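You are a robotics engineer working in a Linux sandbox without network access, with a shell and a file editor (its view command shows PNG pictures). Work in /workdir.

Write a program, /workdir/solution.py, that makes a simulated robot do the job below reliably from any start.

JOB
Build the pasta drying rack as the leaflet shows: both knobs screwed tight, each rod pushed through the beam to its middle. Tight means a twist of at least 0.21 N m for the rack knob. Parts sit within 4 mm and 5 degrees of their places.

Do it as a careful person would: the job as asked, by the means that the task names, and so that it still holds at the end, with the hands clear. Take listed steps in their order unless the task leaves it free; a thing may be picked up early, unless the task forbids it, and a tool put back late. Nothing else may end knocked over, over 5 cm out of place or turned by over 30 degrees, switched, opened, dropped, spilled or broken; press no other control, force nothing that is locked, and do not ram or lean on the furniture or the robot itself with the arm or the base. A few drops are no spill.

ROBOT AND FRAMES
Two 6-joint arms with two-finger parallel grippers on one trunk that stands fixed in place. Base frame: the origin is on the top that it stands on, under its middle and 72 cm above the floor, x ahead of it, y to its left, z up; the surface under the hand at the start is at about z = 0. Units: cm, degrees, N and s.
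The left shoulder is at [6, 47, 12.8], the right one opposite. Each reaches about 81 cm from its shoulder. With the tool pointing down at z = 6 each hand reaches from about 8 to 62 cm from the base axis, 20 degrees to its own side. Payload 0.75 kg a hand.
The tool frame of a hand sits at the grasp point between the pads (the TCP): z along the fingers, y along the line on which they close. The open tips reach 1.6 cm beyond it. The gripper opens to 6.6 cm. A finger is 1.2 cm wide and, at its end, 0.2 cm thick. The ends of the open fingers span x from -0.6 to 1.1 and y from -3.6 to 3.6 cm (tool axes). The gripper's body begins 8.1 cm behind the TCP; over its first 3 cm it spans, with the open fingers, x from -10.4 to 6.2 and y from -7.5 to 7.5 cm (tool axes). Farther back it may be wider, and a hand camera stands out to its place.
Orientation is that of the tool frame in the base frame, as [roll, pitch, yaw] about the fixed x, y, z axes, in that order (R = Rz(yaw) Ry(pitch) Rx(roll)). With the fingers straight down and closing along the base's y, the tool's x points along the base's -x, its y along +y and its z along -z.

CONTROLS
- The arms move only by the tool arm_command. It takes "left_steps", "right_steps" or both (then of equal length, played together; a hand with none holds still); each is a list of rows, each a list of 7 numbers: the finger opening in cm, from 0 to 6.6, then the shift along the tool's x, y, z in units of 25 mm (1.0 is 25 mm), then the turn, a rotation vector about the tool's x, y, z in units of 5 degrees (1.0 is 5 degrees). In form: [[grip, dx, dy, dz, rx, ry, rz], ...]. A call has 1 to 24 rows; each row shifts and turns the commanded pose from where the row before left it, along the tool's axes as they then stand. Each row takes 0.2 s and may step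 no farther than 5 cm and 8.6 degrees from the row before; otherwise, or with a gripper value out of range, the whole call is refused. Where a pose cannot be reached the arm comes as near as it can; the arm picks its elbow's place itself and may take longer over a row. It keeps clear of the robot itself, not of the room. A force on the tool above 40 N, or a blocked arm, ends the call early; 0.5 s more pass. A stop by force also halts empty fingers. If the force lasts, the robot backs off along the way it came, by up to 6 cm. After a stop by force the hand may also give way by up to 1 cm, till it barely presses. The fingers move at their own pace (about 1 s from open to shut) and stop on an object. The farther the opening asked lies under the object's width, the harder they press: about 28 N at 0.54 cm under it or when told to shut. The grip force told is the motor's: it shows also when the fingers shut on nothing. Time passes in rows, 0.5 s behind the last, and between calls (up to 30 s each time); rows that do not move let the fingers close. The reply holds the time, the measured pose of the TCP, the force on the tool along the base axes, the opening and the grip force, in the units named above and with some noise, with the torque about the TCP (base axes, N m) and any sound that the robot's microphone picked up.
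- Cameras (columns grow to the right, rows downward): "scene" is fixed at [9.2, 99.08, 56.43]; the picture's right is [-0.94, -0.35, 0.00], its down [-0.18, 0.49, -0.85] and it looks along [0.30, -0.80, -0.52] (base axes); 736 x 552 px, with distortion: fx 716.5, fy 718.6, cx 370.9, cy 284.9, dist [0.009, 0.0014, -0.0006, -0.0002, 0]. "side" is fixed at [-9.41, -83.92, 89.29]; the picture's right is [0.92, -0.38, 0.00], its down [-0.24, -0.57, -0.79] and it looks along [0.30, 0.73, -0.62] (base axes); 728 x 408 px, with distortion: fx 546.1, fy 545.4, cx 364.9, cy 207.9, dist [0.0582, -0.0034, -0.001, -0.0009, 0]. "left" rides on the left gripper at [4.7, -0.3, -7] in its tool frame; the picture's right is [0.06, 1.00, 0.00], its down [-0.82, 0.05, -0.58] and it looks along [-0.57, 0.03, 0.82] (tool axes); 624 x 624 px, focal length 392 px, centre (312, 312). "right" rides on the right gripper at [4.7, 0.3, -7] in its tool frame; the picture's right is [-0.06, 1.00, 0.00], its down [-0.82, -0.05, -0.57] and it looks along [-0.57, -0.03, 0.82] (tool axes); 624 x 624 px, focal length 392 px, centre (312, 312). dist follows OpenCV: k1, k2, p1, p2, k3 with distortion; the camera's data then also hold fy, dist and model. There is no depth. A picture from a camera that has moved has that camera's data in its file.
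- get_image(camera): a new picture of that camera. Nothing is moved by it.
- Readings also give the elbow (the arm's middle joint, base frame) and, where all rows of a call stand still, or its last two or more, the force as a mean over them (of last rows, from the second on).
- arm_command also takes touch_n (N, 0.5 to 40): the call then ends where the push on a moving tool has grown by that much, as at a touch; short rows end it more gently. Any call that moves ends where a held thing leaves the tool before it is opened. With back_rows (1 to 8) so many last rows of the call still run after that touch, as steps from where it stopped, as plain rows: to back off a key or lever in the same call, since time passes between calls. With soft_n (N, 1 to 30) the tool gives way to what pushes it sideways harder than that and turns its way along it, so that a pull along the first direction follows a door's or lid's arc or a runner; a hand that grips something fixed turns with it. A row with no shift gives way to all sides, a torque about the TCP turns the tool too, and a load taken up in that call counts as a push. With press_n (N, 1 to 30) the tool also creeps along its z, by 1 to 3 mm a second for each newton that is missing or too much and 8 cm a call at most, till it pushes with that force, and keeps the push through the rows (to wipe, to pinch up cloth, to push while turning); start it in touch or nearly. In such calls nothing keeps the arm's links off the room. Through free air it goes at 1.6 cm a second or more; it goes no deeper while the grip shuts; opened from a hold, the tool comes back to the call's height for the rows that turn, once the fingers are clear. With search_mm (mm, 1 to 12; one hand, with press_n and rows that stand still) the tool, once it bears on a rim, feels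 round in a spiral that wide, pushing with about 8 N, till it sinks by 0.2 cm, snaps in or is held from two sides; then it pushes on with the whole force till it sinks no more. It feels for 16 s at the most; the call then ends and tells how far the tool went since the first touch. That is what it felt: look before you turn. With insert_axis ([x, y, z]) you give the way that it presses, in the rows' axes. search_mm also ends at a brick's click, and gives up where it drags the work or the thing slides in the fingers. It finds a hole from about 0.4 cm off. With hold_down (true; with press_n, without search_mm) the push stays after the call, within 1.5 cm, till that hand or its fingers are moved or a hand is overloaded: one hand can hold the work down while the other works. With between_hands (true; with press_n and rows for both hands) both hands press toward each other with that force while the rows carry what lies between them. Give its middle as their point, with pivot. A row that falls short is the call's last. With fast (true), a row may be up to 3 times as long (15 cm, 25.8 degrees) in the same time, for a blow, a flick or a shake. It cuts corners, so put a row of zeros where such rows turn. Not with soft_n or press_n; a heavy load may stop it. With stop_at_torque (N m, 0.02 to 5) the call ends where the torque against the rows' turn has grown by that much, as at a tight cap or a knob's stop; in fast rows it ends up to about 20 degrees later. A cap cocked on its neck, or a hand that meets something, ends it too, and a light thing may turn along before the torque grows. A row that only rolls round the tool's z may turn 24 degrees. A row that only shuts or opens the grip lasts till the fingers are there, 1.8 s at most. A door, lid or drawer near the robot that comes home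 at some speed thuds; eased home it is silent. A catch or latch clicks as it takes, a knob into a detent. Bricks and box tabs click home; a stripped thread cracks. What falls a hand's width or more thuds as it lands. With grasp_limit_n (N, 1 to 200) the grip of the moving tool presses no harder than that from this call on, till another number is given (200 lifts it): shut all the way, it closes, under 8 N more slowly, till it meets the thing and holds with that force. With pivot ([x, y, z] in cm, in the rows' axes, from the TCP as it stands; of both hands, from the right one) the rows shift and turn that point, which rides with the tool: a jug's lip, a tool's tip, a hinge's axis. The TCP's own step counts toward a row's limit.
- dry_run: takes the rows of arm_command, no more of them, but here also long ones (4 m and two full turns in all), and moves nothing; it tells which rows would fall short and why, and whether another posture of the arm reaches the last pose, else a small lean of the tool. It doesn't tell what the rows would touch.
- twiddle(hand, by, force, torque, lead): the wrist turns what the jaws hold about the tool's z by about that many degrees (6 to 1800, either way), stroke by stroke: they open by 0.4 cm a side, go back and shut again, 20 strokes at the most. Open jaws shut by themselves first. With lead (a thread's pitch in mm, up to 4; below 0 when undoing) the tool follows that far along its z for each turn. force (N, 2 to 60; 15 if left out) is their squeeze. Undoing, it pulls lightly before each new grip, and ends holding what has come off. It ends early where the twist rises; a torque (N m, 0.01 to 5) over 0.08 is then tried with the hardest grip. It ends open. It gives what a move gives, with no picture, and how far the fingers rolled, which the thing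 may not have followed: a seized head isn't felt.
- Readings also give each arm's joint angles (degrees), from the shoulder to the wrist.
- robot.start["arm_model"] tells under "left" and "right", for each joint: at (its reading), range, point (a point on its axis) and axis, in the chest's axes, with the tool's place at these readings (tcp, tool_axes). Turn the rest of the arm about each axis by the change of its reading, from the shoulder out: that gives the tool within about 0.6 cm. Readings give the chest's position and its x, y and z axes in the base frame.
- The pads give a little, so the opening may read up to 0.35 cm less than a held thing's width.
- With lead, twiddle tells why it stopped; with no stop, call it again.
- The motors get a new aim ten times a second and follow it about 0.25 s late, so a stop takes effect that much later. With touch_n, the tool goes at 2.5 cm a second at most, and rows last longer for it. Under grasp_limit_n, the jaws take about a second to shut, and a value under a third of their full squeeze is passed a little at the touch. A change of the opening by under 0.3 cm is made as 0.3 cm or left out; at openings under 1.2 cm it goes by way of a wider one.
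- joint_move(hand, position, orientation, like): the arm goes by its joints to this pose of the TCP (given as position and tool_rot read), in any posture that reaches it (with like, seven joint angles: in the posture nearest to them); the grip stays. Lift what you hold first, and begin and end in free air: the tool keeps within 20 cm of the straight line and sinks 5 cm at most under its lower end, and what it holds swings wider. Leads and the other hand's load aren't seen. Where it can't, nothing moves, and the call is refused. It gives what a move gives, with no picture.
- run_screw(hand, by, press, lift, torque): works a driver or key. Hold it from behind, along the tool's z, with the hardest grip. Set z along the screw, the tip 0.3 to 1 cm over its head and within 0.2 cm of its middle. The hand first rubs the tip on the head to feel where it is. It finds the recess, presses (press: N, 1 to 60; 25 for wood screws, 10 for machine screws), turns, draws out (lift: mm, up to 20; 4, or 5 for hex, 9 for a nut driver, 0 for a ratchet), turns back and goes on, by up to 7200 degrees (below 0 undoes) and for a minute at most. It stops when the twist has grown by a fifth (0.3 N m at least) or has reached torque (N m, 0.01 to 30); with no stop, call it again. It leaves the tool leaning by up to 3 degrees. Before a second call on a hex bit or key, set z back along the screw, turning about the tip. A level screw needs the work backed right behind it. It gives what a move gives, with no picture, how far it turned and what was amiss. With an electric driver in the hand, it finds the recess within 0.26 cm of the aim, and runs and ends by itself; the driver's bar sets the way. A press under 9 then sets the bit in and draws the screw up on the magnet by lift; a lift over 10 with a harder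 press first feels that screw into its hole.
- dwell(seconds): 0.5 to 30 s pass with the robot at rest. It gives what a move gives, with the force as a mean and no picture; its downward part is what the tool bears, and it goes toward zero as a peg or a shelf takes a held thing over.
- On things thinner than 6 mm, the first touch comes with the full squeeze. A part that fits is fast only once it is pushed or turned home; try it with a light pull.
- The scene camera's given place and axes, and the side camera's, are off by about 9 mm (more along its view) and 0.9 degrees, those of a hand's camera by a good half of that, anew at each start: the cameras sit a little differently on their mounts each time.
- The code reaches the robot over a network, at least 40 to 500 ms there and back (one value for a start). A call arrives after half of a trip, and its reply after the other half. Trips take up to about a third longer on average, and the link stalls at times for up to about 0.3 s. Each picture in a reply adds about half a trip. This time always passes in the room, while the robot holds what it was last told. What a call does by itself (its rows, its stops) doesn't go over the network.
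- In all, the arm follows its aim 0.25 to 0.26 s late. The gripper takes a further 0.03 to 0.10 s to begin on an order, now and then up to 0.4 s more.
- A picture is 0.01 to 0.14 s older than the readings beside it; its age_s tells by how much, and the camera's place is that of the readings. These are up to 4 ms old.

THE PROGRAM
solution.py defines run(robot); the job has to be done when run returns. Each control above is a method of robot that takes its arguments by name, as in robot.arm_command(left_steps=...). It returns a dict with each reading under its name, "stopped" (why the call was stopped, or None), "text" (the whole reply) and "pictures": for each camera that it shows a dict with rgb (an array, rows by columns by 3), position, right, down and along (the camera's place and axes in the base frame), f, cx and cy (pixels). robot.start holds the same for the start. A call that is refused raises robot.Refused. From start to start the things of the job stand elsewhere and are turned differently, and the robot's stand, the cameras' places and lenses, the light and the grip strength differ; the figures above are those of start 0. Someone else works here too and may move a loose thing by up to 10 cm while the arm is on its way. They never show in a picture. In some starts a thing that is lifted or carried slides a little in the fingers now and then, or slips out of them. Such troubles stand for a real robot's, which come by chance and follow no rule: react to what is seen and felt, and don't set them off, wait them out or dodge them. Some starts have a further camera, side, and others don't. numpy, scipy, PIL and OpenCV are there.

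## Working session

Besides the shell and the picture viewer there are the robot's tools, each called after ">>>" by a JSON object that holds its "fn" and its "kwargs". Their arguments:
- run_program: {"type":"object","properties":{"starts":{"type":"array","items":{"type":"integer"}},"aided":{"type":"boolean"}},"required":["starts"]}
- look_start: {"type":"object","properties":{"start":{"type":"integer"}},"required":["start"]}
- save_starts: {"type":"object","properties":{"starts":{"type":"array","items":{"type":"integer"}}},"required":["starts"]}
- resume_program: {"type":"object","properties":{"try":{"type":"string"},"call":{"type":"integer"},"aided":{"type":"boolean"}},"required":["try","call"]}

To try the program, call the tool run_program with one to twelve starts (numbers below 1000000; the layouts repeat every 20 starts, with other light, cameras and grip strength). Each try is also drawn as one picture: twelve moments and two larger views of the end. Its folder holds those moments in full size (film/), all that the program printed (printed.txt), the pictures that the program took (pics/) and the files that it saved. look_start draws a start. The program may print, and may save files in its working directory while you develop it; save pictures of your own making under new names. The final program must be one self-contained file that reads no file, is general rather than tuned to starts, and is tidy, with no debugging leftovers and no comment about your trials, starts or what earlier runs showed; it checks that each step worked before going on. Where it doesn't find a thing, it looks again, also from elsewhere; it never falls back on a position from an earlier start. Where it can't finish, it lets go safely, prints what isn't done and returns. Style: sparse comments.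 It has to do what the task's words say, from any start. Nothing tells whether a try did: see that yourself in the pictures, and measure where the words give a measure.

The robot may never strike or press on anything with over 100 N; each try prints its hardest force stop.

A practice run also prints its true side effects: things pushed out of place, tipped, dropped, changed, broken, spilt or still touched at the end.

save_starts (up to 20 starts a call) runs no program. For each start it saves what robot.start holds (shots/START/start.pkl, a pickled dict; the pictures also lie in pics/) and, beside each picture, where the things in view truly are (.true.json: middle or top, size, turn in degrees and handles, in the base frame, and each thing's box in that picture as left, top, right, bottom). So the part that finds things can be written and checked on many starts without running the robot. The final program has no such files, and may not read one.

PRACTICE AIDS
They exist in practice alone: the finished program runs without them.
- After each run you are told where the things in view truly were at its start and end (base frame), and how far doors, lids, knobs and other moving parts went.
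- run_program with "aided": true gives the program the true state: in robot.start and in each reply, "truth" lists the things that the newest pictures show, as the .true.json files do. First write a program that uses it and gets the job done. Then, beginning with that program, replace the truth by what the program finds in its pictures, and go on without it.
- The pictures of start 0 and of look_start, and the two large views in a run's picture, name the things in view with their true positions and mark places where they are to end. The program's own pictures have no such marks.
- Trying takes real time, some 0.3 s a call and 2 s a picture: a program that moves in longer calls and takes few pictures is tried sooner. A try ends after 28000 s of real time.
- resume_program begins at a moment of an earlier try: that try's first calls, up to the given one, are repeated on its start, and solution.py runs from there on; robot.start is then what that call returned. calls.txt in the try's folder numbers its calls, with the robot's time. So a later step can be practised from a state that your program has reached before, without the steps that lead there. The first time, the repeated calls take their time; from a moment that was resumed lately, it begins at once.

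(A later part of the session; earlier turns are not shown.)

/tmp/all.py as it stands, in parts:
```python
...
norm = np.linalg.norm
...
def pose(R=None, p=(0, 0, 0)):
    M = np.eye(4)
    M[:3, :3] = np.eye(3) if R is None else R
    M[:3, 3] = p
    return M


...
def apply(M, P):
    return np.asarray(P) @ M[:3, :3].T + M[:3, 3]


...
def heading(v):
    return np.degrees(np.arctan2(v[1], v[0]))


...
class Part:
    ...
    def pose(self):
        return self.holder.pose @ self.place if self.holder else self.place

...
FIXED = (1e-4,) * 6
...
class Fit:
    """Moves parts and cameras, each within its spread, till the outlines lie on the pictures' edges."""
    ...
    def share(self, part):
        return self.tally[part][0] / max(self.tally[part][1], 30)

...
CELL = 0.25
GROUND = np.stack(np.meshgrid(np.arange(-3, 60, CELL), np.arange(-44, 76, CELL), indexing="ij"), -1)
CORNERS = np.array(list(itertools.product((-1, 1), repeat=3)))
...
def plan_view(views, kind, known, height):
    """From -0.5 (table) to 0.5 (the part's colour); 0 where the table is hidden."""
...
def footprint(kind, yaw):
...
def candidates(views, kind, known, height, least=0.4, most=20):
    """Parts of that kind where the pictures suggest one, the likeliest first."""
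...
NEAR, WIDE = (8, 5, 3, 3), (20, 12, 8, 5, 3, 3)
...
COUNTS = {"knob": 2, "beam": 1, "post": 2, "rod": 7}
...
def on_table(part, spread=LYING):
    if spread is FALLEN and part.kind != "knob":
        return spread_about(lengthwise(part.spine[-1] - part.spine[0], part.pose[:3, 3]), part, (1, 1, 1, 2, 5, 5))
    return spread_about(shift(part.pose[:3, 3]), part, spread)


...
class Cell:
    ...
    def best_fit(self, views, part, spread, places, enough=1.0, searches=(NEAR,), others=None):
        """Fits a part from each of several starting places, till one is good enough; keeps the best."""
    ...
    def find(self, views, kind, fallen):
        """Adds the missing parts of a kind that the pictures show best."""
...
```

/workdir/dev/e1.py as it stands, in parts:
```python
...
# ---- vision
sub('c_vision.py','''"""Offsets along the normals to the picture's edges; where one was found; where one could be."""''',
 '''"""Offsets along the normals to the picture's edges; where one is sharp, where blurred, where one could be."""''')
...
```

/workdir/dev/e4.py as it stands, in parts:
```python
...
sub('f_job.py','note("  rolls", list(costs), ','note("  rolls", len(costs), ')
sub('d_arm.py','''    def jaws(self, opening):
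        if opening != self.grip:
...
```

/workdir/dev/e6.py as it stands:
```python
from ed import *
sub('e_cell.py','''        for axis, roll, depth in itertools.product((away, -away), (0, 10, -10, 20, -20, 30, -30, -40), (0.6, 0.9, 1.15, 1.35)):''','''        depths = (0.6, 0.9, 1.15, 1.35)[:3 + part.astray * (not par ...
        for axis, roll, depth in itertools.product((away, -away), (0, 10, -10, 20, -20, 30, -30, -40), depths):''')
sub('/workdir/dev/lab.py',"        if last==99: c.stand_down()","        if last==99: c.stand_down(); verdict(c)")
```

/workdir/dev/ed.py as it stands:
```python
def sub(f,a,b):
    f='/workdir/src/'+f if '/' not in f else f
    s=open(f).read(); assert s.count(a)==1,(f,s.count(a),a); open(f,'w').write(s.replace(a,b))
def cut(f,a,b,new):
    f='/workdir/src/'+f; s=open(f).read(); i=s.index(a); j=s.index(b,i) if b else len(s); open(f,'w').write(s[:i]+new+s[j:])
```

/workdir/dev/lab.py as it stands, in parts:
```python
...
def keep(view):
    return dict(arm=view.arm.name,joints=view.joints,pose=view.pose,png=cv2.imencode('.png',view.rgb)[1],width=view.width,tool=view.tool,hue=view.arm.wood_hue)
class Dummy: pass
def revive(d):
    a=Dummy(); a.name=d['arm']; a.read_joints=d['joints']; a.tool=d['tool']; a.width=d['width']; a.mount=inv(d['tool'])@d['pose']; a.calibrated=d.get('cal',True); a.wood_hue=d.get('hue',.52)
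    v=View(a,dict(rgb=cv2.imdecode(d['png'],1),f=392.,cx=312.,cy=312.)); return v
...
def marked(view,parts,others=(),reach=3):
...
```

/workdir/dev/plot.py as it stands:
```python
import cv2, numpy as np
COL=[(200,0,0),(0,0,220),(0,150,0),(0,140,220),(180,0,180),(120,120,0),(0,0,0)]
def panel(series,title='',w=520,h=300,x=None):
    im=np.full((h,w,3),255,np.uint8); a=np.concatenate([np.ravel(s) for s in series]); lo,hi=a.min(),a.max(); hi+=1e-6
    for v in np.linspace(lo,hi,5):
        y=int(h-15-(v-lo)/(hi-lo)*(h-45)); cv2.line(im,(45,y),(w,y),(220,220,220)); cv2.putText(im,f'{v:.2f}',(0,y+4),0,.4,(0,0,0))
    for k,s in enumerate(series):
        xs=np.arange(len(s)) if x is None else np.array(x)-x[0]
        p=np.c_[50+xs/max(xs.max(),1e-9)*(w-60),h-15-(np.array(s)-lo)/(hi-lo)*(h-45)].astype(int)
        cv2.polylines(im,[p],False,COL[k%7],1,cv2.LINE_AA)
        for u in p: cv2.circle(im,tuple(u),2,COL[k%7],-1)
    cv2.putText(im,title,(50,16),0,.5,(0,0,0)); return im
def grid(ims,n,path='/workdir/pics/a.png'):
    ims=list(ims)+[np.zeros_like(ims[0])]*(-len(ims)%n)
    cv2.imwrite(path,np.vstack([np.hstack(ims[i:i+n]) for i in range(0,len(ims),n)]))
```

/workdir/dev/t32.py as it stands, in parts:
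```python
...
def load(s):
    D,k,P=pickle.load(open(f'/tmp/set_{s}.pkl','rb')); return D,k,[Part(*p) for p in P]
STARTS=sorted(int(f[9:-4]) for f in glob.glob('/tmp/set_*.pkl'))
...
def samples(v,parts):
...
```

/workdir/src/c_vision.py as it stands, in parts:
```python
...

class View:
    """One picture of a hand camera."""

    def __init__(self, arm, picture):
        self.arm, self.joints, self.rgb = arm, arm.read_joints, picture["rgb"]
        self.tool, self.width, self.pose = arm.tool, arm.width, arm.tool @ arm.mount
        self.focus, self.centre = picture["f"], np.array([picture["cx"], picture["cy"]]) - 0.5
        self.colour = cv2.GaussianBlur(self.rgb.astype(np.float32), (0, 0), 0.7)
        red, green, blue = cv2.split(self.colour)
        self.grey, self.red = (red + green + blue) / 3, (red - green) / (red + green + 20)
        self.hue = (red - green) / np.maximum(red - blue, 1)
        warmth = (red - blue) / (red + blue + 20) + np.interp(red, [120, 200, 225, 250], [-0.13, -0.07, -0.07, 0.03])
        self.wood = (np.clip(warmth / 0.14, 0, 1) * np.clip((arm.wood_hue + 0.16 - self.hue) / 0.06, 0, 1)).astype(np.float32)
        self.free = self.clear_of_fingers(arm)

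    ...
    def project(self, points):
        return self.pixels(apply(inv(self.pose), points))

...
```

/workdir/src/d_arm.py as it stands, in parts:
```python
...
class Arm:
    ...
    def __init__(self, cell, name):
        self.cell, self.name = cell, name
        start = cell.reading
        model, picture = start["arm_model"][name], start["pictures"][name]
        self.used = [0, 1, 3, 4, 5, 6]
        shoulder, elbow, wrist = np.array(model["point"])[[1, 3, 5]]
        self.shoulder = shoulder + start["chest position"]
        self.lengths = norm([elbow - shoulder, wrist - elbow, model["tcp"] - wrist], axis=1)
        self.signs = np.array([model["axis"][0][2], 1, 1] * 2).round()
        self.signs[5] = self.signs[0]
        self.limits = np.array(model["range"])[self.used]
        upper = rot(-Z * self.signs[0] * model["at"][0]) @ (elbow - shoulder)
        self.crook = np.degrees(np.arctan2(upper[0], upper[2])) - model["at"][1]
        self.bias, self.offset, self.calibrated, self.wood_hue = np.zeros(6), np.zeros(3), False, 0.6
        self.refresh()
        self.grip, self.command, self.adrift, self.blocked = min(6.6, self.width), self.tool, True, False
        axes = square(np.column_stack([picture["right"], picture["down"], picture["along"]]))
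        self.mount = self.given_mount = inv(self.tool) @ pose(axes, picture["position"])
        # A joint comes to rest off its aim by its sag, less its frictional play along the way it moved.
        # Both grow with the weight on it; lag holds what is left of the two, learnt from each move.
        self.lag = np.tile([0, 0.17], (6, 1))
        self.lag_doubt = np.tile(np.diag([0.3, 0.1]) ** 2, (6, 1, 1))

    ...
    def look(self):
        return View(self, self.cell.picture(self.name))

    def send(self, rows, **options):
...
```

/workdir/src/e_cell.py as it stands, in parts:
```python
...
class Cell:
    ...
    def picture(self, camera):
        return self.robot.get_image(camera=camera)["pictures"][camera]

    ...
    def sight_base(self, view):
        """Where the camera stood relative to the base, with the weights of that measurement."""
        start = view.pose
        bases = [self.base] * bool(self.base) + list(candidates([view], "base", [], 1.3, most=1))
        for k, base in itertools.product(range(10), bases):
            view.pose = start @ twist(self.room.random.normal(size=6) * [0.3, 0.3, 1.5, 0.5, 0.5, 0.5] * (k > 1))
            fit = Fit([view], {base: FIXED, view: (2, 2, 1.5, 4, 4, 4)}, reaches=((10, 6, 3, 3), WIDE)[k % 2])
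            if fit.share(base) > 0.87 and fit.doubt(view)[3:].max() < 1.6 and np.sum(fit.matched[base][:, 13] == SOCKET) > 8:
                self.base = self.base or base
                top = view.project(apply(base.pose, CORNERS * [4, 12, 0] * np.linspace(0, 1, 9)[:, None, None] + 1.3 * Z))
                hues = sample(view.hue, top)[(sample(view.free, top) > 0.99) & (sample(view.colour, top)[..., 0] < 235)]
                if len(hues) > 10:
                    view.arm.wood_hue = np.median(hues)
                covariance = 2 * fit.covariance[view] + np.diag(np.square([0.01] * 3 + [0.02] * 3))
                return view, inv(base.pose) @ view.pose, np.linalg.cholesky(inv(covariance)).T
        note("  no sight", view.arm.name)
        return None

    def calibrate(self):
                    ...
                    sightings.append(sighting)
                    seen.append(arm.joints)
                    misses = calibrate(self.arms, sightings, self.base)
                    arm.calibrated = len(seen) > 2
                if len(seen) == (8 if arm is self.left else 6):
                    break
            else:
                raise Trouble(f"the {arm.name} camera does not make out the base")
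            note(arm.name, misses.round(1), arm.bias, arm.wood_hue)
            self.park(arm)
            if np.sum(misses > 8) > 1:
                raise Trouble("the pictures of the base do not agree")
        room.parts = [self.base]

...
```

```bash
cd /workdir/dev; cat > t33.py <<'E'
from t32 import *
from plot import grid
for s in STARTS:
    D,k,parts=load(s); line='%2d'%s
    for arm in('left','right'):
        V=[revive(d) for d in D if d['arm']==arm]
        top=np.max([np.percentile(v.colour.reshape(-1,3),99.7,axis=0) for v in V],0)
        S=[samples(revive(D[i]),parts) for i in k if D[i]['arm']==arm]; T=np.vstack([x['table'] for x in S]); t=np.median(T/T.mean(1,keepdims=True),0)
        est=[]
        for v in V[:3]:
            c=v.colour[v.free>.99][::7]; g=c.mean(1); ok=(np.ptp(c,axis=1)<.2*g)&(g>60); est.append(np.median(c[ok]/g[ok,None],0)/t)
        line+=' | %s top%s tab %s est %s'%(arm[0],top.round().astype(int),np.percentile(T.mean(1),[50,90,99]).round().astype(int),np.array([e[0]-e[2] for e in est]))
    print(line)
ims=[]
for s in(29,33,15):
    D,k,parts=load(s); ims+=[cv2.resize(revive(D[i]).rgb[:,:,::-1],None,fx=.7,fy=.7,interpolation=cv2.INTER_AREA) for i in k[4:]]
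grid(ims,3)
E
python t33.py
```

```text
 1 | l top[255 254 254] tab [150 177 189] est [0.02 0.02 0.01] | r top[252 225 192] tab [138 152 157] est [0.03 0.02 0.01]
 4 | l top[255 255 255] tab [121 254 255] est [ 0.   -0.01  0.01] | r top[255 255 249] tab [177 225 236] est [0.04 0.   0.01]
 6 | l top[255 255 255] tab [147 191 207] est [0.05 0.06 0.  ] | r top[255 255 255] tab [165 186 218] est [0.01 0.   0.04]
 9 | l top[255 255 255] tab [121 167 209] est [0.01 0.01 0.  ] | r top[255 255 255] tab [167 207 222] est [ 0.02 -0.    0.01]
10 | l top[237 232 225] tab [ 95 133 151] est [0.02 0.   0.03] | r top[255 247 198] tab [153 177 187] est [ 0.01 -0.01 -0.01]
12 | l top[255 255 247] tab [123 177 191] est [ 0.   -0.02 -0.01] | r top[255 255 234] tab [153 177 198] est [-0.01 -0.01  0.01]
13 | l top[255 255 254] tab [111 145 174] est [0.   0.01 0.02] | r top[242 241 244] tab [108 134 171] est [ 0.   -0.02  0.01]
15 | l top[255 255 246] tab [118 185 221] est [ 0.01  0.03 -0.01] | r top[255 255 254] tab [198 228 232] est [0.01 0.02 0.01]
17 | l top[255 247 246] tab [100 154 174] est [ 0.03  0.03 -0.02] | r top[255 255 230] tab [170 206 218] est [0.04 0.03 0.02]
19 | l top[255 255 255] tab [142 212 241] est [ 0.01  0.02 -0.01] | r top[255 255 255] tab [199 220 227] est [0.04 0.03 0.02]
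20 | l top[255 255 250] tab [103 207 248] est [ 0.    0.02 -0.01] | r top[255 254 244] tab [166 212 219] est [0.07 0.05 0.05]
21 | l top[255 255 255] tab [151 184 196] est [0.01 0.03 0.02] | r top[255 254 228] tab [180 196 202] est [0.02 0.02 0.02]
22 | l top[255 255 254] tab [127 173 196] est [0.03 0.02 0.  ] | r top[254 250 247] tab [162 192 202] est [0.03 0.01 0.02]
23 | l top[255 255 244] tab [107 160 179] est [ 0.01  0.   -0.01] | r top[255 255 255] tab [156 210 222] est [0.03 0.01 0.02]
24 | l top[255 255 255] tab [107 158 209] est [0.01 0.01 0.01] | r top[255 251 226] tab [139 183 196] est [0.03 0.02 0.01]
25 | l top[255 230 203] tab [111 147 163] est [0.02 0.   0.04] | r top[255 243 188] tab [134 155 165] est [ 0.01 -0.    0.04]
26 | l top[255 255 214] tab [148 174 186] est [0.01 0.01 0.03] | r top[255 255 223] tab [181 196 200] est [0.02 0.02 0.01]
27 | l top[255 255 255] tab [121 182 219] est [ 0.03 -0.02 -0.06] | r top[255 255 255] tab [178 220 235] est [0.04 0.05 0.04]
28 | l top[245 227 223] tab [138 166 180] est [ 0.01  0.   -0.  ] | r top[255 254 224] tab [161 186 192] est [0.03 0.   0.01]
29 | l top[255 255 255] tab [144 198 223] est [ 0.03 -0.   -0.01] | r top[247 255 238] tab [172 199 215] est [0.03 0.01 0.01]
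32 | l top[255 254 238] tab [134 172 205] est [0.01 0.   0.  ] | r top[255 255 249] tab [167 192 202] est [0.   0.   0.02]
33 | l top[255 255 254] tab [124 192 213] est [0.01 0.01 0.01] | r top[255 255 255] tab [205 235 254] est [0.03 0.03 0.  ]
```

View /workdir/pics/a.png

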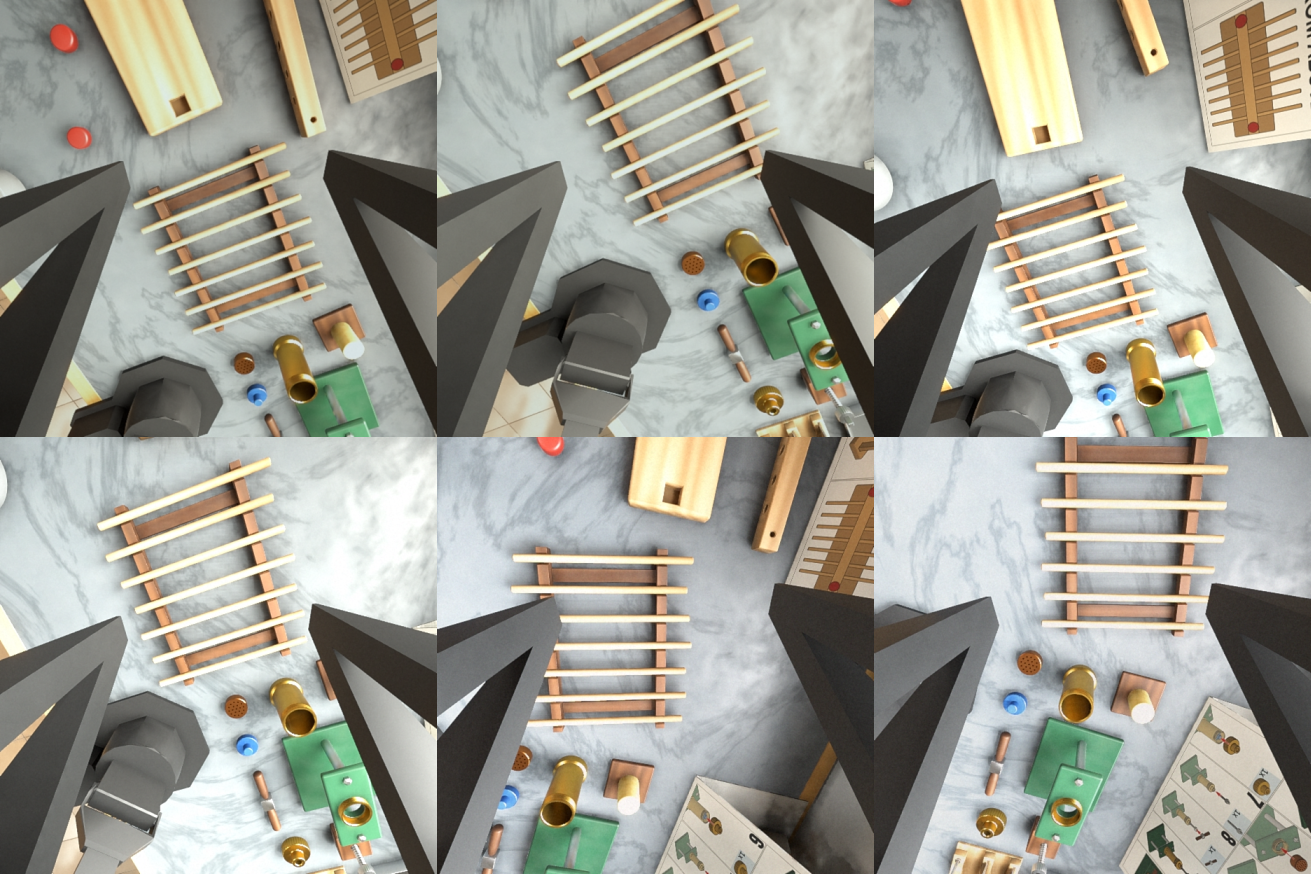

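```bash
cd /workdir; ls runs/045_start29 runs/045_start29/pics | head -30; ls shots | tr '\n' ' '; ls shots/1 shots/1/pics
```

```text
runs/045_start29:
c0.pkl
calls.txt
film
film.png
fits.pkl
pics
printed.txt
solution.py
trace.txt
views.pkl

runs/045_start29/pics:
000_left.json
000_left.png
000_right.json
000_right.png
000_scene.json
000_scene.png
000_side.json
000_side.png
007_left.json
007_left.png
014_left.json
014_left.png
018_left.json
018_left.png
022_left.json
022_left.png
028_left.json
0 1 10 11 12 13 14 15 16 17 18 19 2 3 4 5 6 7 8 9 shots/1:
pics
start.pkl

shots/1/pics:
000_left.json
000_left.png
000_left.true.json
000_right.json
000_right.png
000_right.true.json
000_scene.json
000_scene.png
000_scene.true.json
000_side.json
000_side.png
000_side.true.json
```

```bash
cd /workdir/dev; cat > t34.py <<'E'
from t32 import *
def colour_cast(rgb):
    colours = cv2.GaussianBlur(rgb.astype(np.float32), (0, 0), 2)[::4, ::4].reshape(-1, 3)
    colours = colours[(colours.min(1) > 85) & (colours.max(1) < 215)]
    tints, cast = colours / colours.mean(1, keepdims=True), np.ones(3, np.float32)
    for window in (0.14, 0.07, 0.03):
        cast = np.median(np.vstack([cast, tints[norm(tints - cast, axis=1) < window]]), 0)
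    return cast
if __name__=='__main__':
  for s in STARTS:
    D,k,parts=load(s); line='%2d'%s; run=sorted(glob.glob(f'/workdir/runs/04[15]_start{s}'))[-1]
    for arm in('left','right'):
        S=[samples(revive(D[i]),parts) for i in k if D[i]['arm']==arm]; T=np.vstack([x['table'] for x in S]); t=np.median(T/T.mean(1,keepdims=True),0)
        c=colour_cast(cv2.imread(f'{run}/pics/000_{arm}.png')[:,:,::-1]); line+=' | %s %s %s'%(arm[0],t,c/t-1)
    print(line)
E
python t34.py
```

```text
 1 | l [0.95 1.02 1.03] [ 0.08  0.   -0.08] | r [0.96 1.02 1.02] [ 0.01 -0.   -0.01]
 4 | l [1.02 1.02 0.96] [ 0.01 -0.   -0.  ] | r [1.01 1.01 0.98] [ 0.03 -0.   -0.03]
 6 | l [0.93 1.   1.07] [ 0.13  0.01 -0.12] | r [0.98 1.   1.03] [ 0.01 -0.   -0.01]
 9 | l [1.03 1.   0.97] [-0.01  0.    0.  ] | r [1.   1.01 0.99] [ 0.01  0.   -0.01]
10 | l [0.96 1.03 1.01] [ 0.09  0.   -0.08] | r [0.98 1.01 1.01] [ 0.01 -0.   -0.01]
12 | l [1.   1.01 0.99] [ 0.02 -0.   -0.02] | r [0.96 1.02 1.02] [-0.  0.  0.]
13 | l [1.02 1.02 0.96] [-0.02  0.    0.01] | r [0.96 1.02 1.01] [ 0.01  0.   -0.01]
15 | l [0.98 1.   1.01] [-0.01 -0.    0.01] | r [0.97 1.   1.02] [ 0.01 -0.   -0.01]
17 | l [0.98 0.99 1.03] [ 0.02 -0.   -0.02] | r [0.99 0.99 1.02] [ 0.03 -0.01 -0.02]
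19 | l [1.04 1.   0.96] [ 0.02 -0.   -0.02] | r [1.01 1.01 0.98] [ 0.03 -0.   -0.03]
20 | l [1.07 1.   0.94] [ 0.04 -0.   -0.04] | r [1. 1. 1.] [ 0.03 -0.   -0.03]
21 | l [1.01 1.01 0.98] [ 0.01 -0.   -0.01] | r [1.03 1.01 0.97] [ 0.03 -0.   -0.03]
22 | l [0.98 1.   1.02] [ 0.1  0.  -0.1] | r [0.99 1.   1.01] [ 0.02 -0.   -0.02]
23 | l [0.95 1.02 1.03] [ 0.  0. -0.] | r [0.96 1.01 1.03] [ 0.01 -0.   -0.01]
24 | l [0.99 1.02 0.99] [ 0.05 -0.   -0.05] | r [1.02 1.02 0.97] [ 0.03 -0.   -0.03]
25 | l [1.04 1.   0.96] [ 0.07 -0.   -0.07] | r [1.   1.   0.99] [ 0.01 -0.   -0.01]
26 | l [1.02 1.01 0.96] [ 0.03 -0.   -0.03] | r [1.02 1.01 0.97] [-0.  0.  0.]
27 | l [1.01 1.01 0.97] [ 0.05  0.   -0.05] | r [0.97 1.01 1.03] [ 0. -0. -0.]
28 | l [0.98 1.   1.02] [ 0.1  -0.01 -0.08] | r [0.96 1.01 1.03] [ 0.02  0.   -0.02]
29 | l [1.   1.01 0.99] [ 0.02 -0.   -0.02] | r [0.98 1.02 0.99] [ 0.02 -0.   -0.02]
32 | l [1.02 1.01 0.97] [ 0.08 -0.   -0.08] | r [0.94 1.02 1.04] [ 0. -0. -0.]
33 | l [1.01 1.01 0.98] [ 0.01 -0.   -0.01] | r [0.98 1.02 1.01] [ 0.01 -0.   -0.01]
```

```bash
cd /workdir/dev; cat > t35.py <<'E'
from t34 import *
from plot import grid
for s in STARTS:
    D,k,parts=load(s); line='%2d'%s
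    for arm in('left','right'):
        S=[samples(revive(D[i]),parts) for i in k if D[i]['arm']==arm]; T=np.vstack([x['table'] for x in S]); t=np.median(T/T.mean(1,keepdims=True),0)
        c=np.array([colour_cast(revive(d).rgb)/t for d in D if d['arm']==arm]); line+=' | %s %s'%(arm[0],' '.join('%3d'%x for x in 100*(c[:,0]-c[:,2])))
    print(line)
grid([cv2.resize(cv2.imread(sorted(glob.glob(f'/workdir/runs/04[15]_start{s}'))[-1]+'/pics/000_left.png'),None,fx=.5,fy=.5,interpolation=cv2.INTER_AREA) for s in (6,22,28,13)],4)
E
python t35.py
```

```text
 1 | l   0   0   0   0   0   0   0   1   0   0   0   0   0   0 | r   1   1   1   0   1   2   1   1   0
 4 | l  -1  -1   1  -2  -1  -2  -1   0   5  -1  -1   0  -2  -1  -1 | r   3   0   0   1   3   0   3   1   7
 6 | l   0   0   0  17   0   0  -1   0  24  -1  -1   0 | r   0   0   1  -1  -1   0   0   0
 9 | l   0   0   0   0   1   0   1   1   0   0  -1   0 | r   0  -1   0   0   0   0   0   0   0
10 | l   0   0   1   0   0   0   0   1   0   1  -1  -1   0 | r   0  -1  -1  -1  -1   0  11   0   0
12 | l   0  -2  -1  -1   0  -1  -1   0  -1  -1  -2  -1  -1   0 | r  -1   0   0  -1  -1   0   0   0
13 | l  -2   0   1  -1   0   0   0   0   0  -1  -1  -2  -1   0 | r   0  -2  12  -1  -2   0  -2  -3  -2   0   0
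15 | l   0  -1  -1   0  -1  -1  -2   0  -2  -1  -2   0 | r   0   0   0   0   1   4   0   1   0   0
17 | l  -1  -2  -1   0  -2  -1  -2  -1  -3  -1  -2  -1 | r   2   2   1   1   5   4   1   4
19 | l   0   2   4   2   3   0   0   0   4   1   1   0   0  -1   0 | r   3   1   3   3   4   0   0   3   2
20 | l   0   0  -2  -5  -3  -1  -2   0  -1  -4  -4  -2 | r   6   3   4   6   4   7   5   5
21 | l   0   0   1   0   0   0   0   2   0   0   1   0   0   0 | r   1   1   1   3   2   1   2   4   0
22 | l   0   0   0   0   2   0   0   4   0   0   0   0   0 | r   2   0   0   1   0   2   3   1   0
23 | l   0  -1  -1  -1   0   0  -2   3   0   0  -1  -2   0 | r   0   0   0   1   0   0   0   0   0
24 | l   0   0   0   0   0   0   0   3   0   0   0   0   0 | r   1   1   0   4   1   3   0   1   0
25 | l   0   0   6   1   0   0   0   0   0   0   0   0 | r   0   0   0   0   0   0   0   0
26 | l   0   0   0   3   0   2   0   1   0   0   0   0 | r   1   1   0   0   2   1   0   0
27 | l   1  -1  -5   1  -8   1  -6  -2   2   1   1  -4  -1 | r   1   4   2  18   1   2   3   0   0
28 | l   0   0   0   0   0   0   0   0   0   0   0   0   0 | r   0   0   0   0   0   0   0   0
29 | l   0  -1  -1   2   0   1   0   0   0   0   0  -1   0 | r   2   0   0   2   0   2   0   0   2   0   0
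32 | l   0   0   0   0   0   0   0   0   0   0   0   0 | r   0   0   0   0   0   0   0   0   0
33 | l  -1  -1   0   0  -1   0  -1   0  -1  -2  -1   0  -2  -1  -1 | r   0   0  -1   0   2   0   0   1   4
```

View /workdir/pics/a.png

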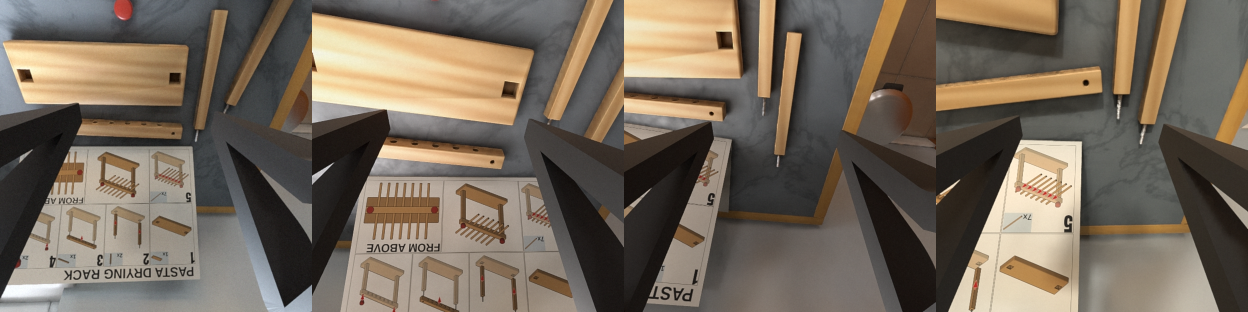

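```bash
cd /workdir/dev; mkdir -p ../old/src_045 && cp ../src/*.py ../old/src_045/; cat > t36.py <<'E'
from t32 import *
import lab,sys,time
lab.note=lambda *a:None
def casts(D):
    if 'colour_cast' not in dir(lab): return
    for arm in('left','right'):
        c=np.median([colour_cast(cv2.imdecode(d['png'],1)) for d in D if d['arm']==arm][:8],0)
        for d in D:
            if d['arm']==arm: d['cast']=c
def test(s):
    D,k,parts=load(s); casts(D); V=[revive(D[i]) for i in k]
    c=Cell.__new__(Cell); c.room=Dummy(); c.room.parts=[parts[0]]; c.base=parts[0]; line='%2d'%s; log=[]
    lab.note=lambda *a:log.append(a)
    for kind in COUNTS:
        c.find(V,kind,False); F=[p for p in c.room.parts if p.kind==kind]; sh=[a[2] for a in log if a[1]==kind]
        err=[min(norm(p.pose[:3,3]-q.pose[:3,3]) for q in parts if q.kind==kind) for p in F]
        line+=' | %s %d %.2f %.2f e%.2f'%(kind[:2],len(F),min(sh,default=0),np.mean(sh or [0]),max(err,default=0))
    plan=[cv2.filter2D(plan_view(V,'rod',[p for p in parts if p.kind!='rod'],1.7),-1,footprint('rod',heading(p.pose[:3,0])))[tuple(((p.pose[:2,3]-GROUND[0,0])/CELL).round().astype(int))] for p in parts if p.kind=='rod']
    line+=' plan %.2f'%min(plan)
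    for arm in('left','right'):
        sh=[]
        for d in D[:k[0]]:
            if d['arm']==arm:
                v=revive(d); sh.append(Fit([v],{parts[0]:FIXED,v:(2,2,1.5,4,4,4)},reaches=WIDE).share(parts[0]))
        line+=' | %s %s'%(arm[0],np.percentile(sh,[25,50]))
    return line
if __name__=='__main__':
    from multiprocessing import Pool
    cv2.setNumThreads(1)
    for l in Pool(2).imap(test,[int(a) for a in sys.argv[1:]] or STARTS): print(l,flush=True)
E
time OMP_NUM_THREADS=1 python t36.py | tee /tmp/before.txt
```

```text
 1 | kn 2 0.95 0.97 e0.00 | be 1 0.99 0.99 e0.00 | po 2 0.86 0.93 e18.78 | ro 7 0.88 0.92 e0.00 plan 0.91 | l [0.99 1.  ] | r [0.81 0.99]
 4 | kn 2 0.90 0.91 e0.00 | be 1 0.98 0.98 e0.00 | po 2 0.99 1.00 e0.00 | ro 7 0.82 0.89 e0.00 plan 0.69 | l [0.92 0.97] | r [0.95 0.96]
 6 | kn 2 0.99 1.00 e0.00 | be 1 1.00 1.00 e0.00 | po 2 0.86 0.93 e0.00 | ro 7 0.86 0.90 e0.00 plan 0.66 | l [1. 1.] | r [1. 1.]
 9 | kn 2 0.95 0.98 e0.00 | be 1 1.00 1.00 e0.00 | po 2 0.97 0.98 e0.00 | ro 7 0.93 0.97 e0.01 plan 0.70 | l [1. 1.] | r [1. 1.]
10 | kn 2 0.95 0.97 e0.00 | be 1 0.99 0.99 e0.00 | po 2 0.96 0.98 e0.00 | ro 7 0.92 0.97 e0.00 plan 0.98 | l [1. 1.] | r [0.98 0.99]
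12 | kn 2 0.97 0.98 e0.03 | be 1 0.85 0.85 e0.04 | po 2 0.88 0.90 e0.06 | ro 7 0.94 0.96 e0.05 plan 0.82 | l [0.97 0.99] | r [1. 1.]
13 | kn 2 0.97 0.98 e0.00 | be 1 0.99 0.99 e0.00 | po 2 0.99 0.99 e0.00 | ro 7 0.98 0.98 e0.00 plan 0.89 | l [1. 1.] | r [1. 1.]
15 | kn 2 0.92 0.93 e0.00 | be 1 1.00 1.00 e0.00 | po 2 1.00 1.00 e0.00 | ro 7 0.80 0.86 e0.00 plan 0.35 | l [1. 1.] | r [1. 1.]
17 | kn 2 0.93 0.96 e0.00 | be 1 1.00 1.00 e0.00 | po 2 0.99 0.99 e0.00 | ro 7 0.93 0.96 e0.00 plan 0.96 | l [1. 1.] | r [1. 1.]
19 | kn 2 0.86 0.87 e0.00 | be 1 1.00 1.00 e0.00 | po 2 0.99 1.00 e0.00 | ro 7 0.84 0.91 e0.00 plan 0.64 | l [1. 1.] | r [1. 1.]
20 | kn 2 0.93 0.96 e0.00 | be 1 1.00 1.00 e0.00 | po 2 0.98 0.99 e0.00 | ro 7 0.75 0.90 e0.00 plan 0.67 | l [1. 1.] | r [1. 1.]
21 | kn 2 0.94 0.96 e0.00 | be 1 1.00 1.00 e0.00 | po 2 1.00 1.00 e0.00 | ro 7 0.86 0.92 e0.00 plan 0.97 | l [0.89 1.  ] | r [0.97 0.99]
22 | kn 2 0.94 0.97 e0.00 | be 1 0.99 0.99 e0.00 | po 2 0.97 0.98 e0.00 | ro 7 0.90 0.96 e0.00 plan 0.68 | l [0.98 1.  ] | r [0.98 1.  ]
23 | kn 2 0.90 0.93 e0.00 | be 1 0.98 0.98 e0.00 | po 2 0.97 0.99 e0.00 | ro 7 0.87 0.92 e0.00 plan 0.81 | l [0.89 0.9 ] | r [0.93 0.94]
24 | kn 2 0.93 0.94 e0.00 | be 1 1.00 1.00 e0.00 | po 2 0.96 0.98 e0.00 | ro 7 0.93 0.95 e0.00 plan 0.94 | l [1. 1.] | r [1. 1.]
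25 | kn 2 0.90 0.95 e0.00 | be 1 0.99 0.99 e0.00 | po 2 0.99 0.99 e0.00 | ro 7 0.94 0.96 e0.00 plan 0.98 | l [1. 1.] | r [0.99 1.  ]
26 | kn 2 0.92 0.96 e0.00 | be 1 1.00 1.00 e0.00 | po 2 0.99 0.99 e0.00 | ro 7 0.88 0.95 e0.00 plan 0.88 | l [1. 1.] | r [1. 1.]
27 | kn 2 0.93 0.94 e0.00 | be 1 0.98 0.98 e0.00 | po 2 1.00 1.00 e0.00 | ro 7 0.75 0.89 e0.00 plan 0.44 | l [0.99 1.  ] | r [0.98 1.  ]
28 | kn 2 0.98 0.99 e0.00 | be 1 0.97 0.97 e0.00 | po 2 0.98 0.99 e0.00 | ro 7 0.90 0.94 e0.00 plan 0.80 | l [1. 1.] | r [0.98 0.99]
29 | kn 2 0.93 0.93 e0.03 | be 0 0.00 0.00 e0.00 | po 0 0.00 0.00 e0.00 | ro 0 0.00 0.00 e0.00 plan 0.11 | l [0.99 1.  ] | r [0.64 0.9 ]
32 | kn 2 0.98 0.99 e0.00 | be 1 1.00 1.00 e0.00 | po 2 0.98 0.98 e0.00 | ro 7 0.95 0.96 e0.00 plan 0.94 | l [1. 1.] | r [0.99 1.  ]
33 | kn 2 0.97 0.98 e0.06 | be 1 1.00 1.00 e0.00 | po 2 0.99 0.99 e0.03 | ro 5 0.86 0.90 e0.04 plan 0.06 | l [0.99 1.  ] | r [1. 1.]
real	0m47.283s
user	1m28.712s
sys	0m3.924s
```

```bash
cd /workdir/dev; cat > /tmp/e.py <<'E'
import sys; sys.path.insert(0,'/workdir/dev')
from ed import *
sub('c_vision.py','''class View:
''','''def colour_cast(rgb):
    """The camera's tint, read off the grey table."""
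    colours = cv2.GaussianBlur(rgb.astype(np.float32), (0, 0), 2)[::4, ::4].reshape(-1, 3)
    colours = colours[(colours.min(1) > 70) & (colours.max(1) < 215)]
    tints, cast = colours / colours.mean(1, keepdims=True), np.ones(3)
    for window in (0.14, 0.07, 0.03):
        cast = np.median(np.vstack([cast, tints[norm(tints - cast, axis=1) < window]]), 0)
    return cast


def woodiness(red, green, blue):
    """From 0 to 1. Overexposed wood loses its warmth but outshines what is around it; brown wood is redder."""
    glare = cv2.morphologyEx(green, cv2.MORPH_TOPHAT, np.ones((21, 21))) * np.clip((green - 185) / 25, 0, 1)
    warmth = (red - blue) / (red + blue + 20) + np.interp(red, [120, 200, 225, 250], [-0.13, -0.06, -0.05, 0]) + glare / 400
    hue = (red - green) / np.maximum(red - blue, 1)
    return (np.clip(warmth / 0.14, 0, 1) * np.clip((0.62 - hue) / 0.06 + np.maximum(green - 195, 0), 0, 1)).astype(np.float32)


class View:
''')
cut('c_vision.py','        self.colour = cv2.GaussianBlur','        self.free = self.clear','''        self.colour = cv2.GaussianBlur((self.rgb / np.median(arm.casts, 0)).astype(np.float32), (0, 0), 0.7)
        red, green, blue = cv2.split(self.colour)
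        self.grey, self.red = (red + green + blue) / 3, (red - green) / (red + green + 20)
        self.wood = woodiness(red, green, blue)
''')
sub('d_arm.py','self.calibrated, self.wood_hue = np.zeros(6), np.zeros(3), False, 0.6','self.calibrated, self.casts = np.zeros(6), np.zeros(3), False, []')
sub('d_arm.py','''        return View(self, self.cell.picture(self.name))
''','''        picture = self.cell.picture(self.name)
        if len(self.casts) < 9:
            self.casts.append(colour_cast(picture["rgb"]))
        return View(self, picture)
''')
cut('e_cell.py','                top = view.project(apply(base.pose, CORNERS','                covariance = 2 *','')
sub('e_cell.py',', arm.bias, arm.wood_hue)',', arm.bias, np.median(arm.casts, 0))')
sub('/workdir/dev/lab.py','hue=view.arm.wood_hue)','cast=np.median(view.arm.casts,0))')
sub('/workdir/dev/lab.py',"a.wood_hue=d.get('hue',.52)","a.casts=[d.get('cast',np.ones(3))]")
E
python /tmp/e.py; time OMP_NUM_THREADS=1 python t36.py | tee /tmp/after.txt
```

```text
 1 | kn 2 0.96 0.98 e0.01 | be 1 1.00 1.00 e0.00 | po 2 0.88 0.93 e0.00 | ro 7 0.92 0.95 e0.01 plan 0.98 | l [0.99 1.  ] | r [0.81 0.99]
 4 | kn 2 0.89 0.91 e0.00 | be 1 0.97 0.97 e0.00 | po 2 0.98 0.99 e0.00 | ro 7 0.91 0.93 e0.02 plan 0.90 | l [0.88 0.96] | r [0.97 0.98]
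 6 | kn 2 0.99 1.00 e0.00 | be 1 1.00 1.00 e0.00 | po 2 0.97 0.99 e0.00 | ro 7 0.92 0.96 e0.01 plan 0.99 | l [1. 1.] | r [1. 1.]
 9 | kn 2 0.97 0.98 e0.00 | be 1 1.00 1.00 e0.00 | po 2 0.97 0.98 e0.00 | ro 7 0.97 0.98 e0.01 plan 0.97 | l [1. 1.] | r [1. 1.]
10 | kn 2 0.94 0.97 e0.00 | be 1 0.99 0.99 e0.00 | po 2 0.96 0.98 e0.00 | ro 7 0.90 0.96 e0.00 plan 1.00 | l [1. 1.] | r [0.98 0.99]
12 | kn 2 0.97 0.98 e0.03 | be 1 0.86 0.86 e0.03 | po 2 0.88 0.91 e0.06 | ro 7 0.93 0.96 e0.05 plan 0.99 | l [0.97 1.  ] | r [0.99 0.99]
13 | kn 2 0.97 0.98 e0.00 | be 1 1.00 1.00 e0.00 | po 2 0.99 0.99 e0.00 | ro 7 0.97 0.98 e0.00 plan 0.98 | l [1. 1.] | r [1. 1.]
15 | kn 2 0.92 0.93 e0.00 | be 1 1.00 1.00 e0.00 | po 2 1.00 1.00 e0.00 | ro 7 0.97 0.98 e0.07 plan 0.95 | l [1. 1.] | r [1. 1.]
17 | kn 2 0.93 0.96 e0.00 | be 1 1.00 1.00 e0.00 | po 2 0.99 1.00 e0.00 | ro 7 0.91 0.95 e0.00 plan 0.98 | l [1. 1.] | r [1. 1.]
19 | kn 2 0.86 0.87 e0.00 | be 1 1.00 1.00 e0.00 | po 2 0.99 0.99 e0.00 | ro 7 0.94 0.96 e0.02 plan 0.99 | l [0.82 0.9 ] | r [0.99 1.  ]
20 | kn 2 0.93 0.96 e0.00 | be 1 1.00 1.00 e0.00 | po 2 0.97 0.99 e0.00 | ro 7 0.92 0.95 e0.01 plan 0.97 | l [1. 1.] | r [1. 1.]
21 | kn 2 0.94 0.96 e0.00 | be 1 1.00 1.00 e0.00 | po 2 1.00 1.00 e0.00 | ro 7 0.88 0.92 e0.00 plan 0.98 | l [0.82 1.  ] | r [0.96 0.99]
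22 | kn 2 0.94 0.96 e0.00 | be 1 0.99 0.99 e0.00 | po 2 0.98 0.98 e0.00 | ro 7 0.97 0.98 e0.01 plan 0.97 | l [0.99 1.  ] | r [0.99 1.  ]
23 | kn 2 0.89 0.93 e0.00 | be 1 0.99 0.99 e0.00 | po 2 0.98 0.99 e0.00 | ro 7 0.91 0.93 e0.01 plan 0.99 | l [0.99 1.  ] | r [0.99 1.  ]
24 | kn 2 0.93 0.95 e0.00 | be 1 1.00 1.00 e0.00 | po 2 0.97 0.99 e0.00 | ro 7 0.93 0.95 e0.01 plan 0.99 | l [1. 1.] | r [1. 1.]
25 | kn 2 0.89 0.95 e0.00 | be 1 0.99 0.99 e0.00 | po 2 0.99 1.00 e0.00 | ro 7 0.93 0.96 e0.00 plan 0.99 | l [1. 1.] | r [0.99 1.  ]
26 | kn 2 0.93 0.96 e0.00 | be 1 1.00 1.00 e0.00 | po 2 0.98 0.99 e0.00 | ro 7 0.94 0.97 e0.00 plan 0.98 | l [1. 1.] | r [1. 1.]
27 | kn 2 0.93 0.94 e0.00 | be 1 0.98 0.98 e0.00 | po 2 0.99 1.00 e0.00 | ro 7 0.93 0.97 e0.03 plan 0.96 | l [0.99 1.  ] | r [0.98 1.  ]
28 | kn 2 0.98 0.99 e0.00 | be 1 0.97 0.97 e0.00 | po 2 0.99 0.99 e0.00 | ro 7 0.94 0.96 e0.01 plan 0.99 | l [1. 1.] | r [0.98 0.99]
29 | kn 2 0.93 0.94 e0.03 | be 1 1.00 1.00 e0.03 | po 2 0.98 0.99 e0.03 | ro 7 0.89 0.92 e0.33 plan 0.83 | l [0.99 1.  ] | r [0.89 1.  ]
32 | kn 2 0.98 0.99 e0.00 | be 1 1.00 1.00 e0.00 | po 2 0.98 0.98 e0.00 | ro 7 0.95 0.97 e0.01 plan 1.00 | l [1. 1.] | r [0.99 1.  ]
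33 | kn 2 0.97 0.99 e0.06 | be 1 1.00 1.00 e0.00 | po 2 0.99 0.99 e0.03 | ro 7 0.90 0.96 e0.04 plan 0.89 | l [0.99 1.  ] | r [1. 1.]
real	0m52.133s
user	1m38.097s
sys	0m2.681s
```

```bash
cd /workdir/dev; cat > t37.py <<'E'
from t36 import *
from plot import grid
D,k,parts=load(19); casts(D); ims=[]
for d in D[:k[0]]:
    if d['arm']=='left':
        v=revive(d); sh=Fit([v],{parts[0]:FIXED,v:(2,2,1.5,4,4,4)},reaches=WIDE).share(parts[0]); print(sh)
        if sh<.88 and len(ims)<4: ims+=[marked(v,parts[:1]),cv2.cvtColor((v.wood*255).astype(np.uint8),cv2.COLOR_GRAY2BGR)]
grid([cv2.resize(i,None,fx=.6,fy=.6,interpolation=cv2.INTER_AREA) for i in ims],4)
for s in STARTS:
    D,k,parts=load(s); casts(D); V=[revive(D[i]) for i in k]; known=[p for p in parts if p.kind in('base','beam','knob')]
    c=Cell.__new__(Cell); c.room=Dummy(); c.room.parts=known
    for p in candidates(V,'post',known,1.1):
        f=c.best_fit(V,p,on_table(p),[p.place],.85); e=min(norm(p.pose[:3,3]-q.pose[:3,3]) for q in parts if q.kind=='post')
        if e>.5 and f.share(p)>.62: print(s,round(f.share(p),2),f.tally[p],p.pose[:3,3],round(heading(p.pose[:3,2])),round(e,1))
E
OMP_NUM_THREADS=1 python t37.py
```

```text
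0.9473684210526315
0.8977777777777778
0.8393782383419689
0.913946587537092
0.8930041152263375
0.7364864864864865
0.7988505747126436
1.0
0.7823529411764706
0.9028571428571428
0.9813084112149533
1 0.85 [55. 65.] [ 7.99 72.81  1.1 ] 1 18.8
32 0.63 [103. 164.] [22.76 62.87  1.1 ] 0 10.2
```

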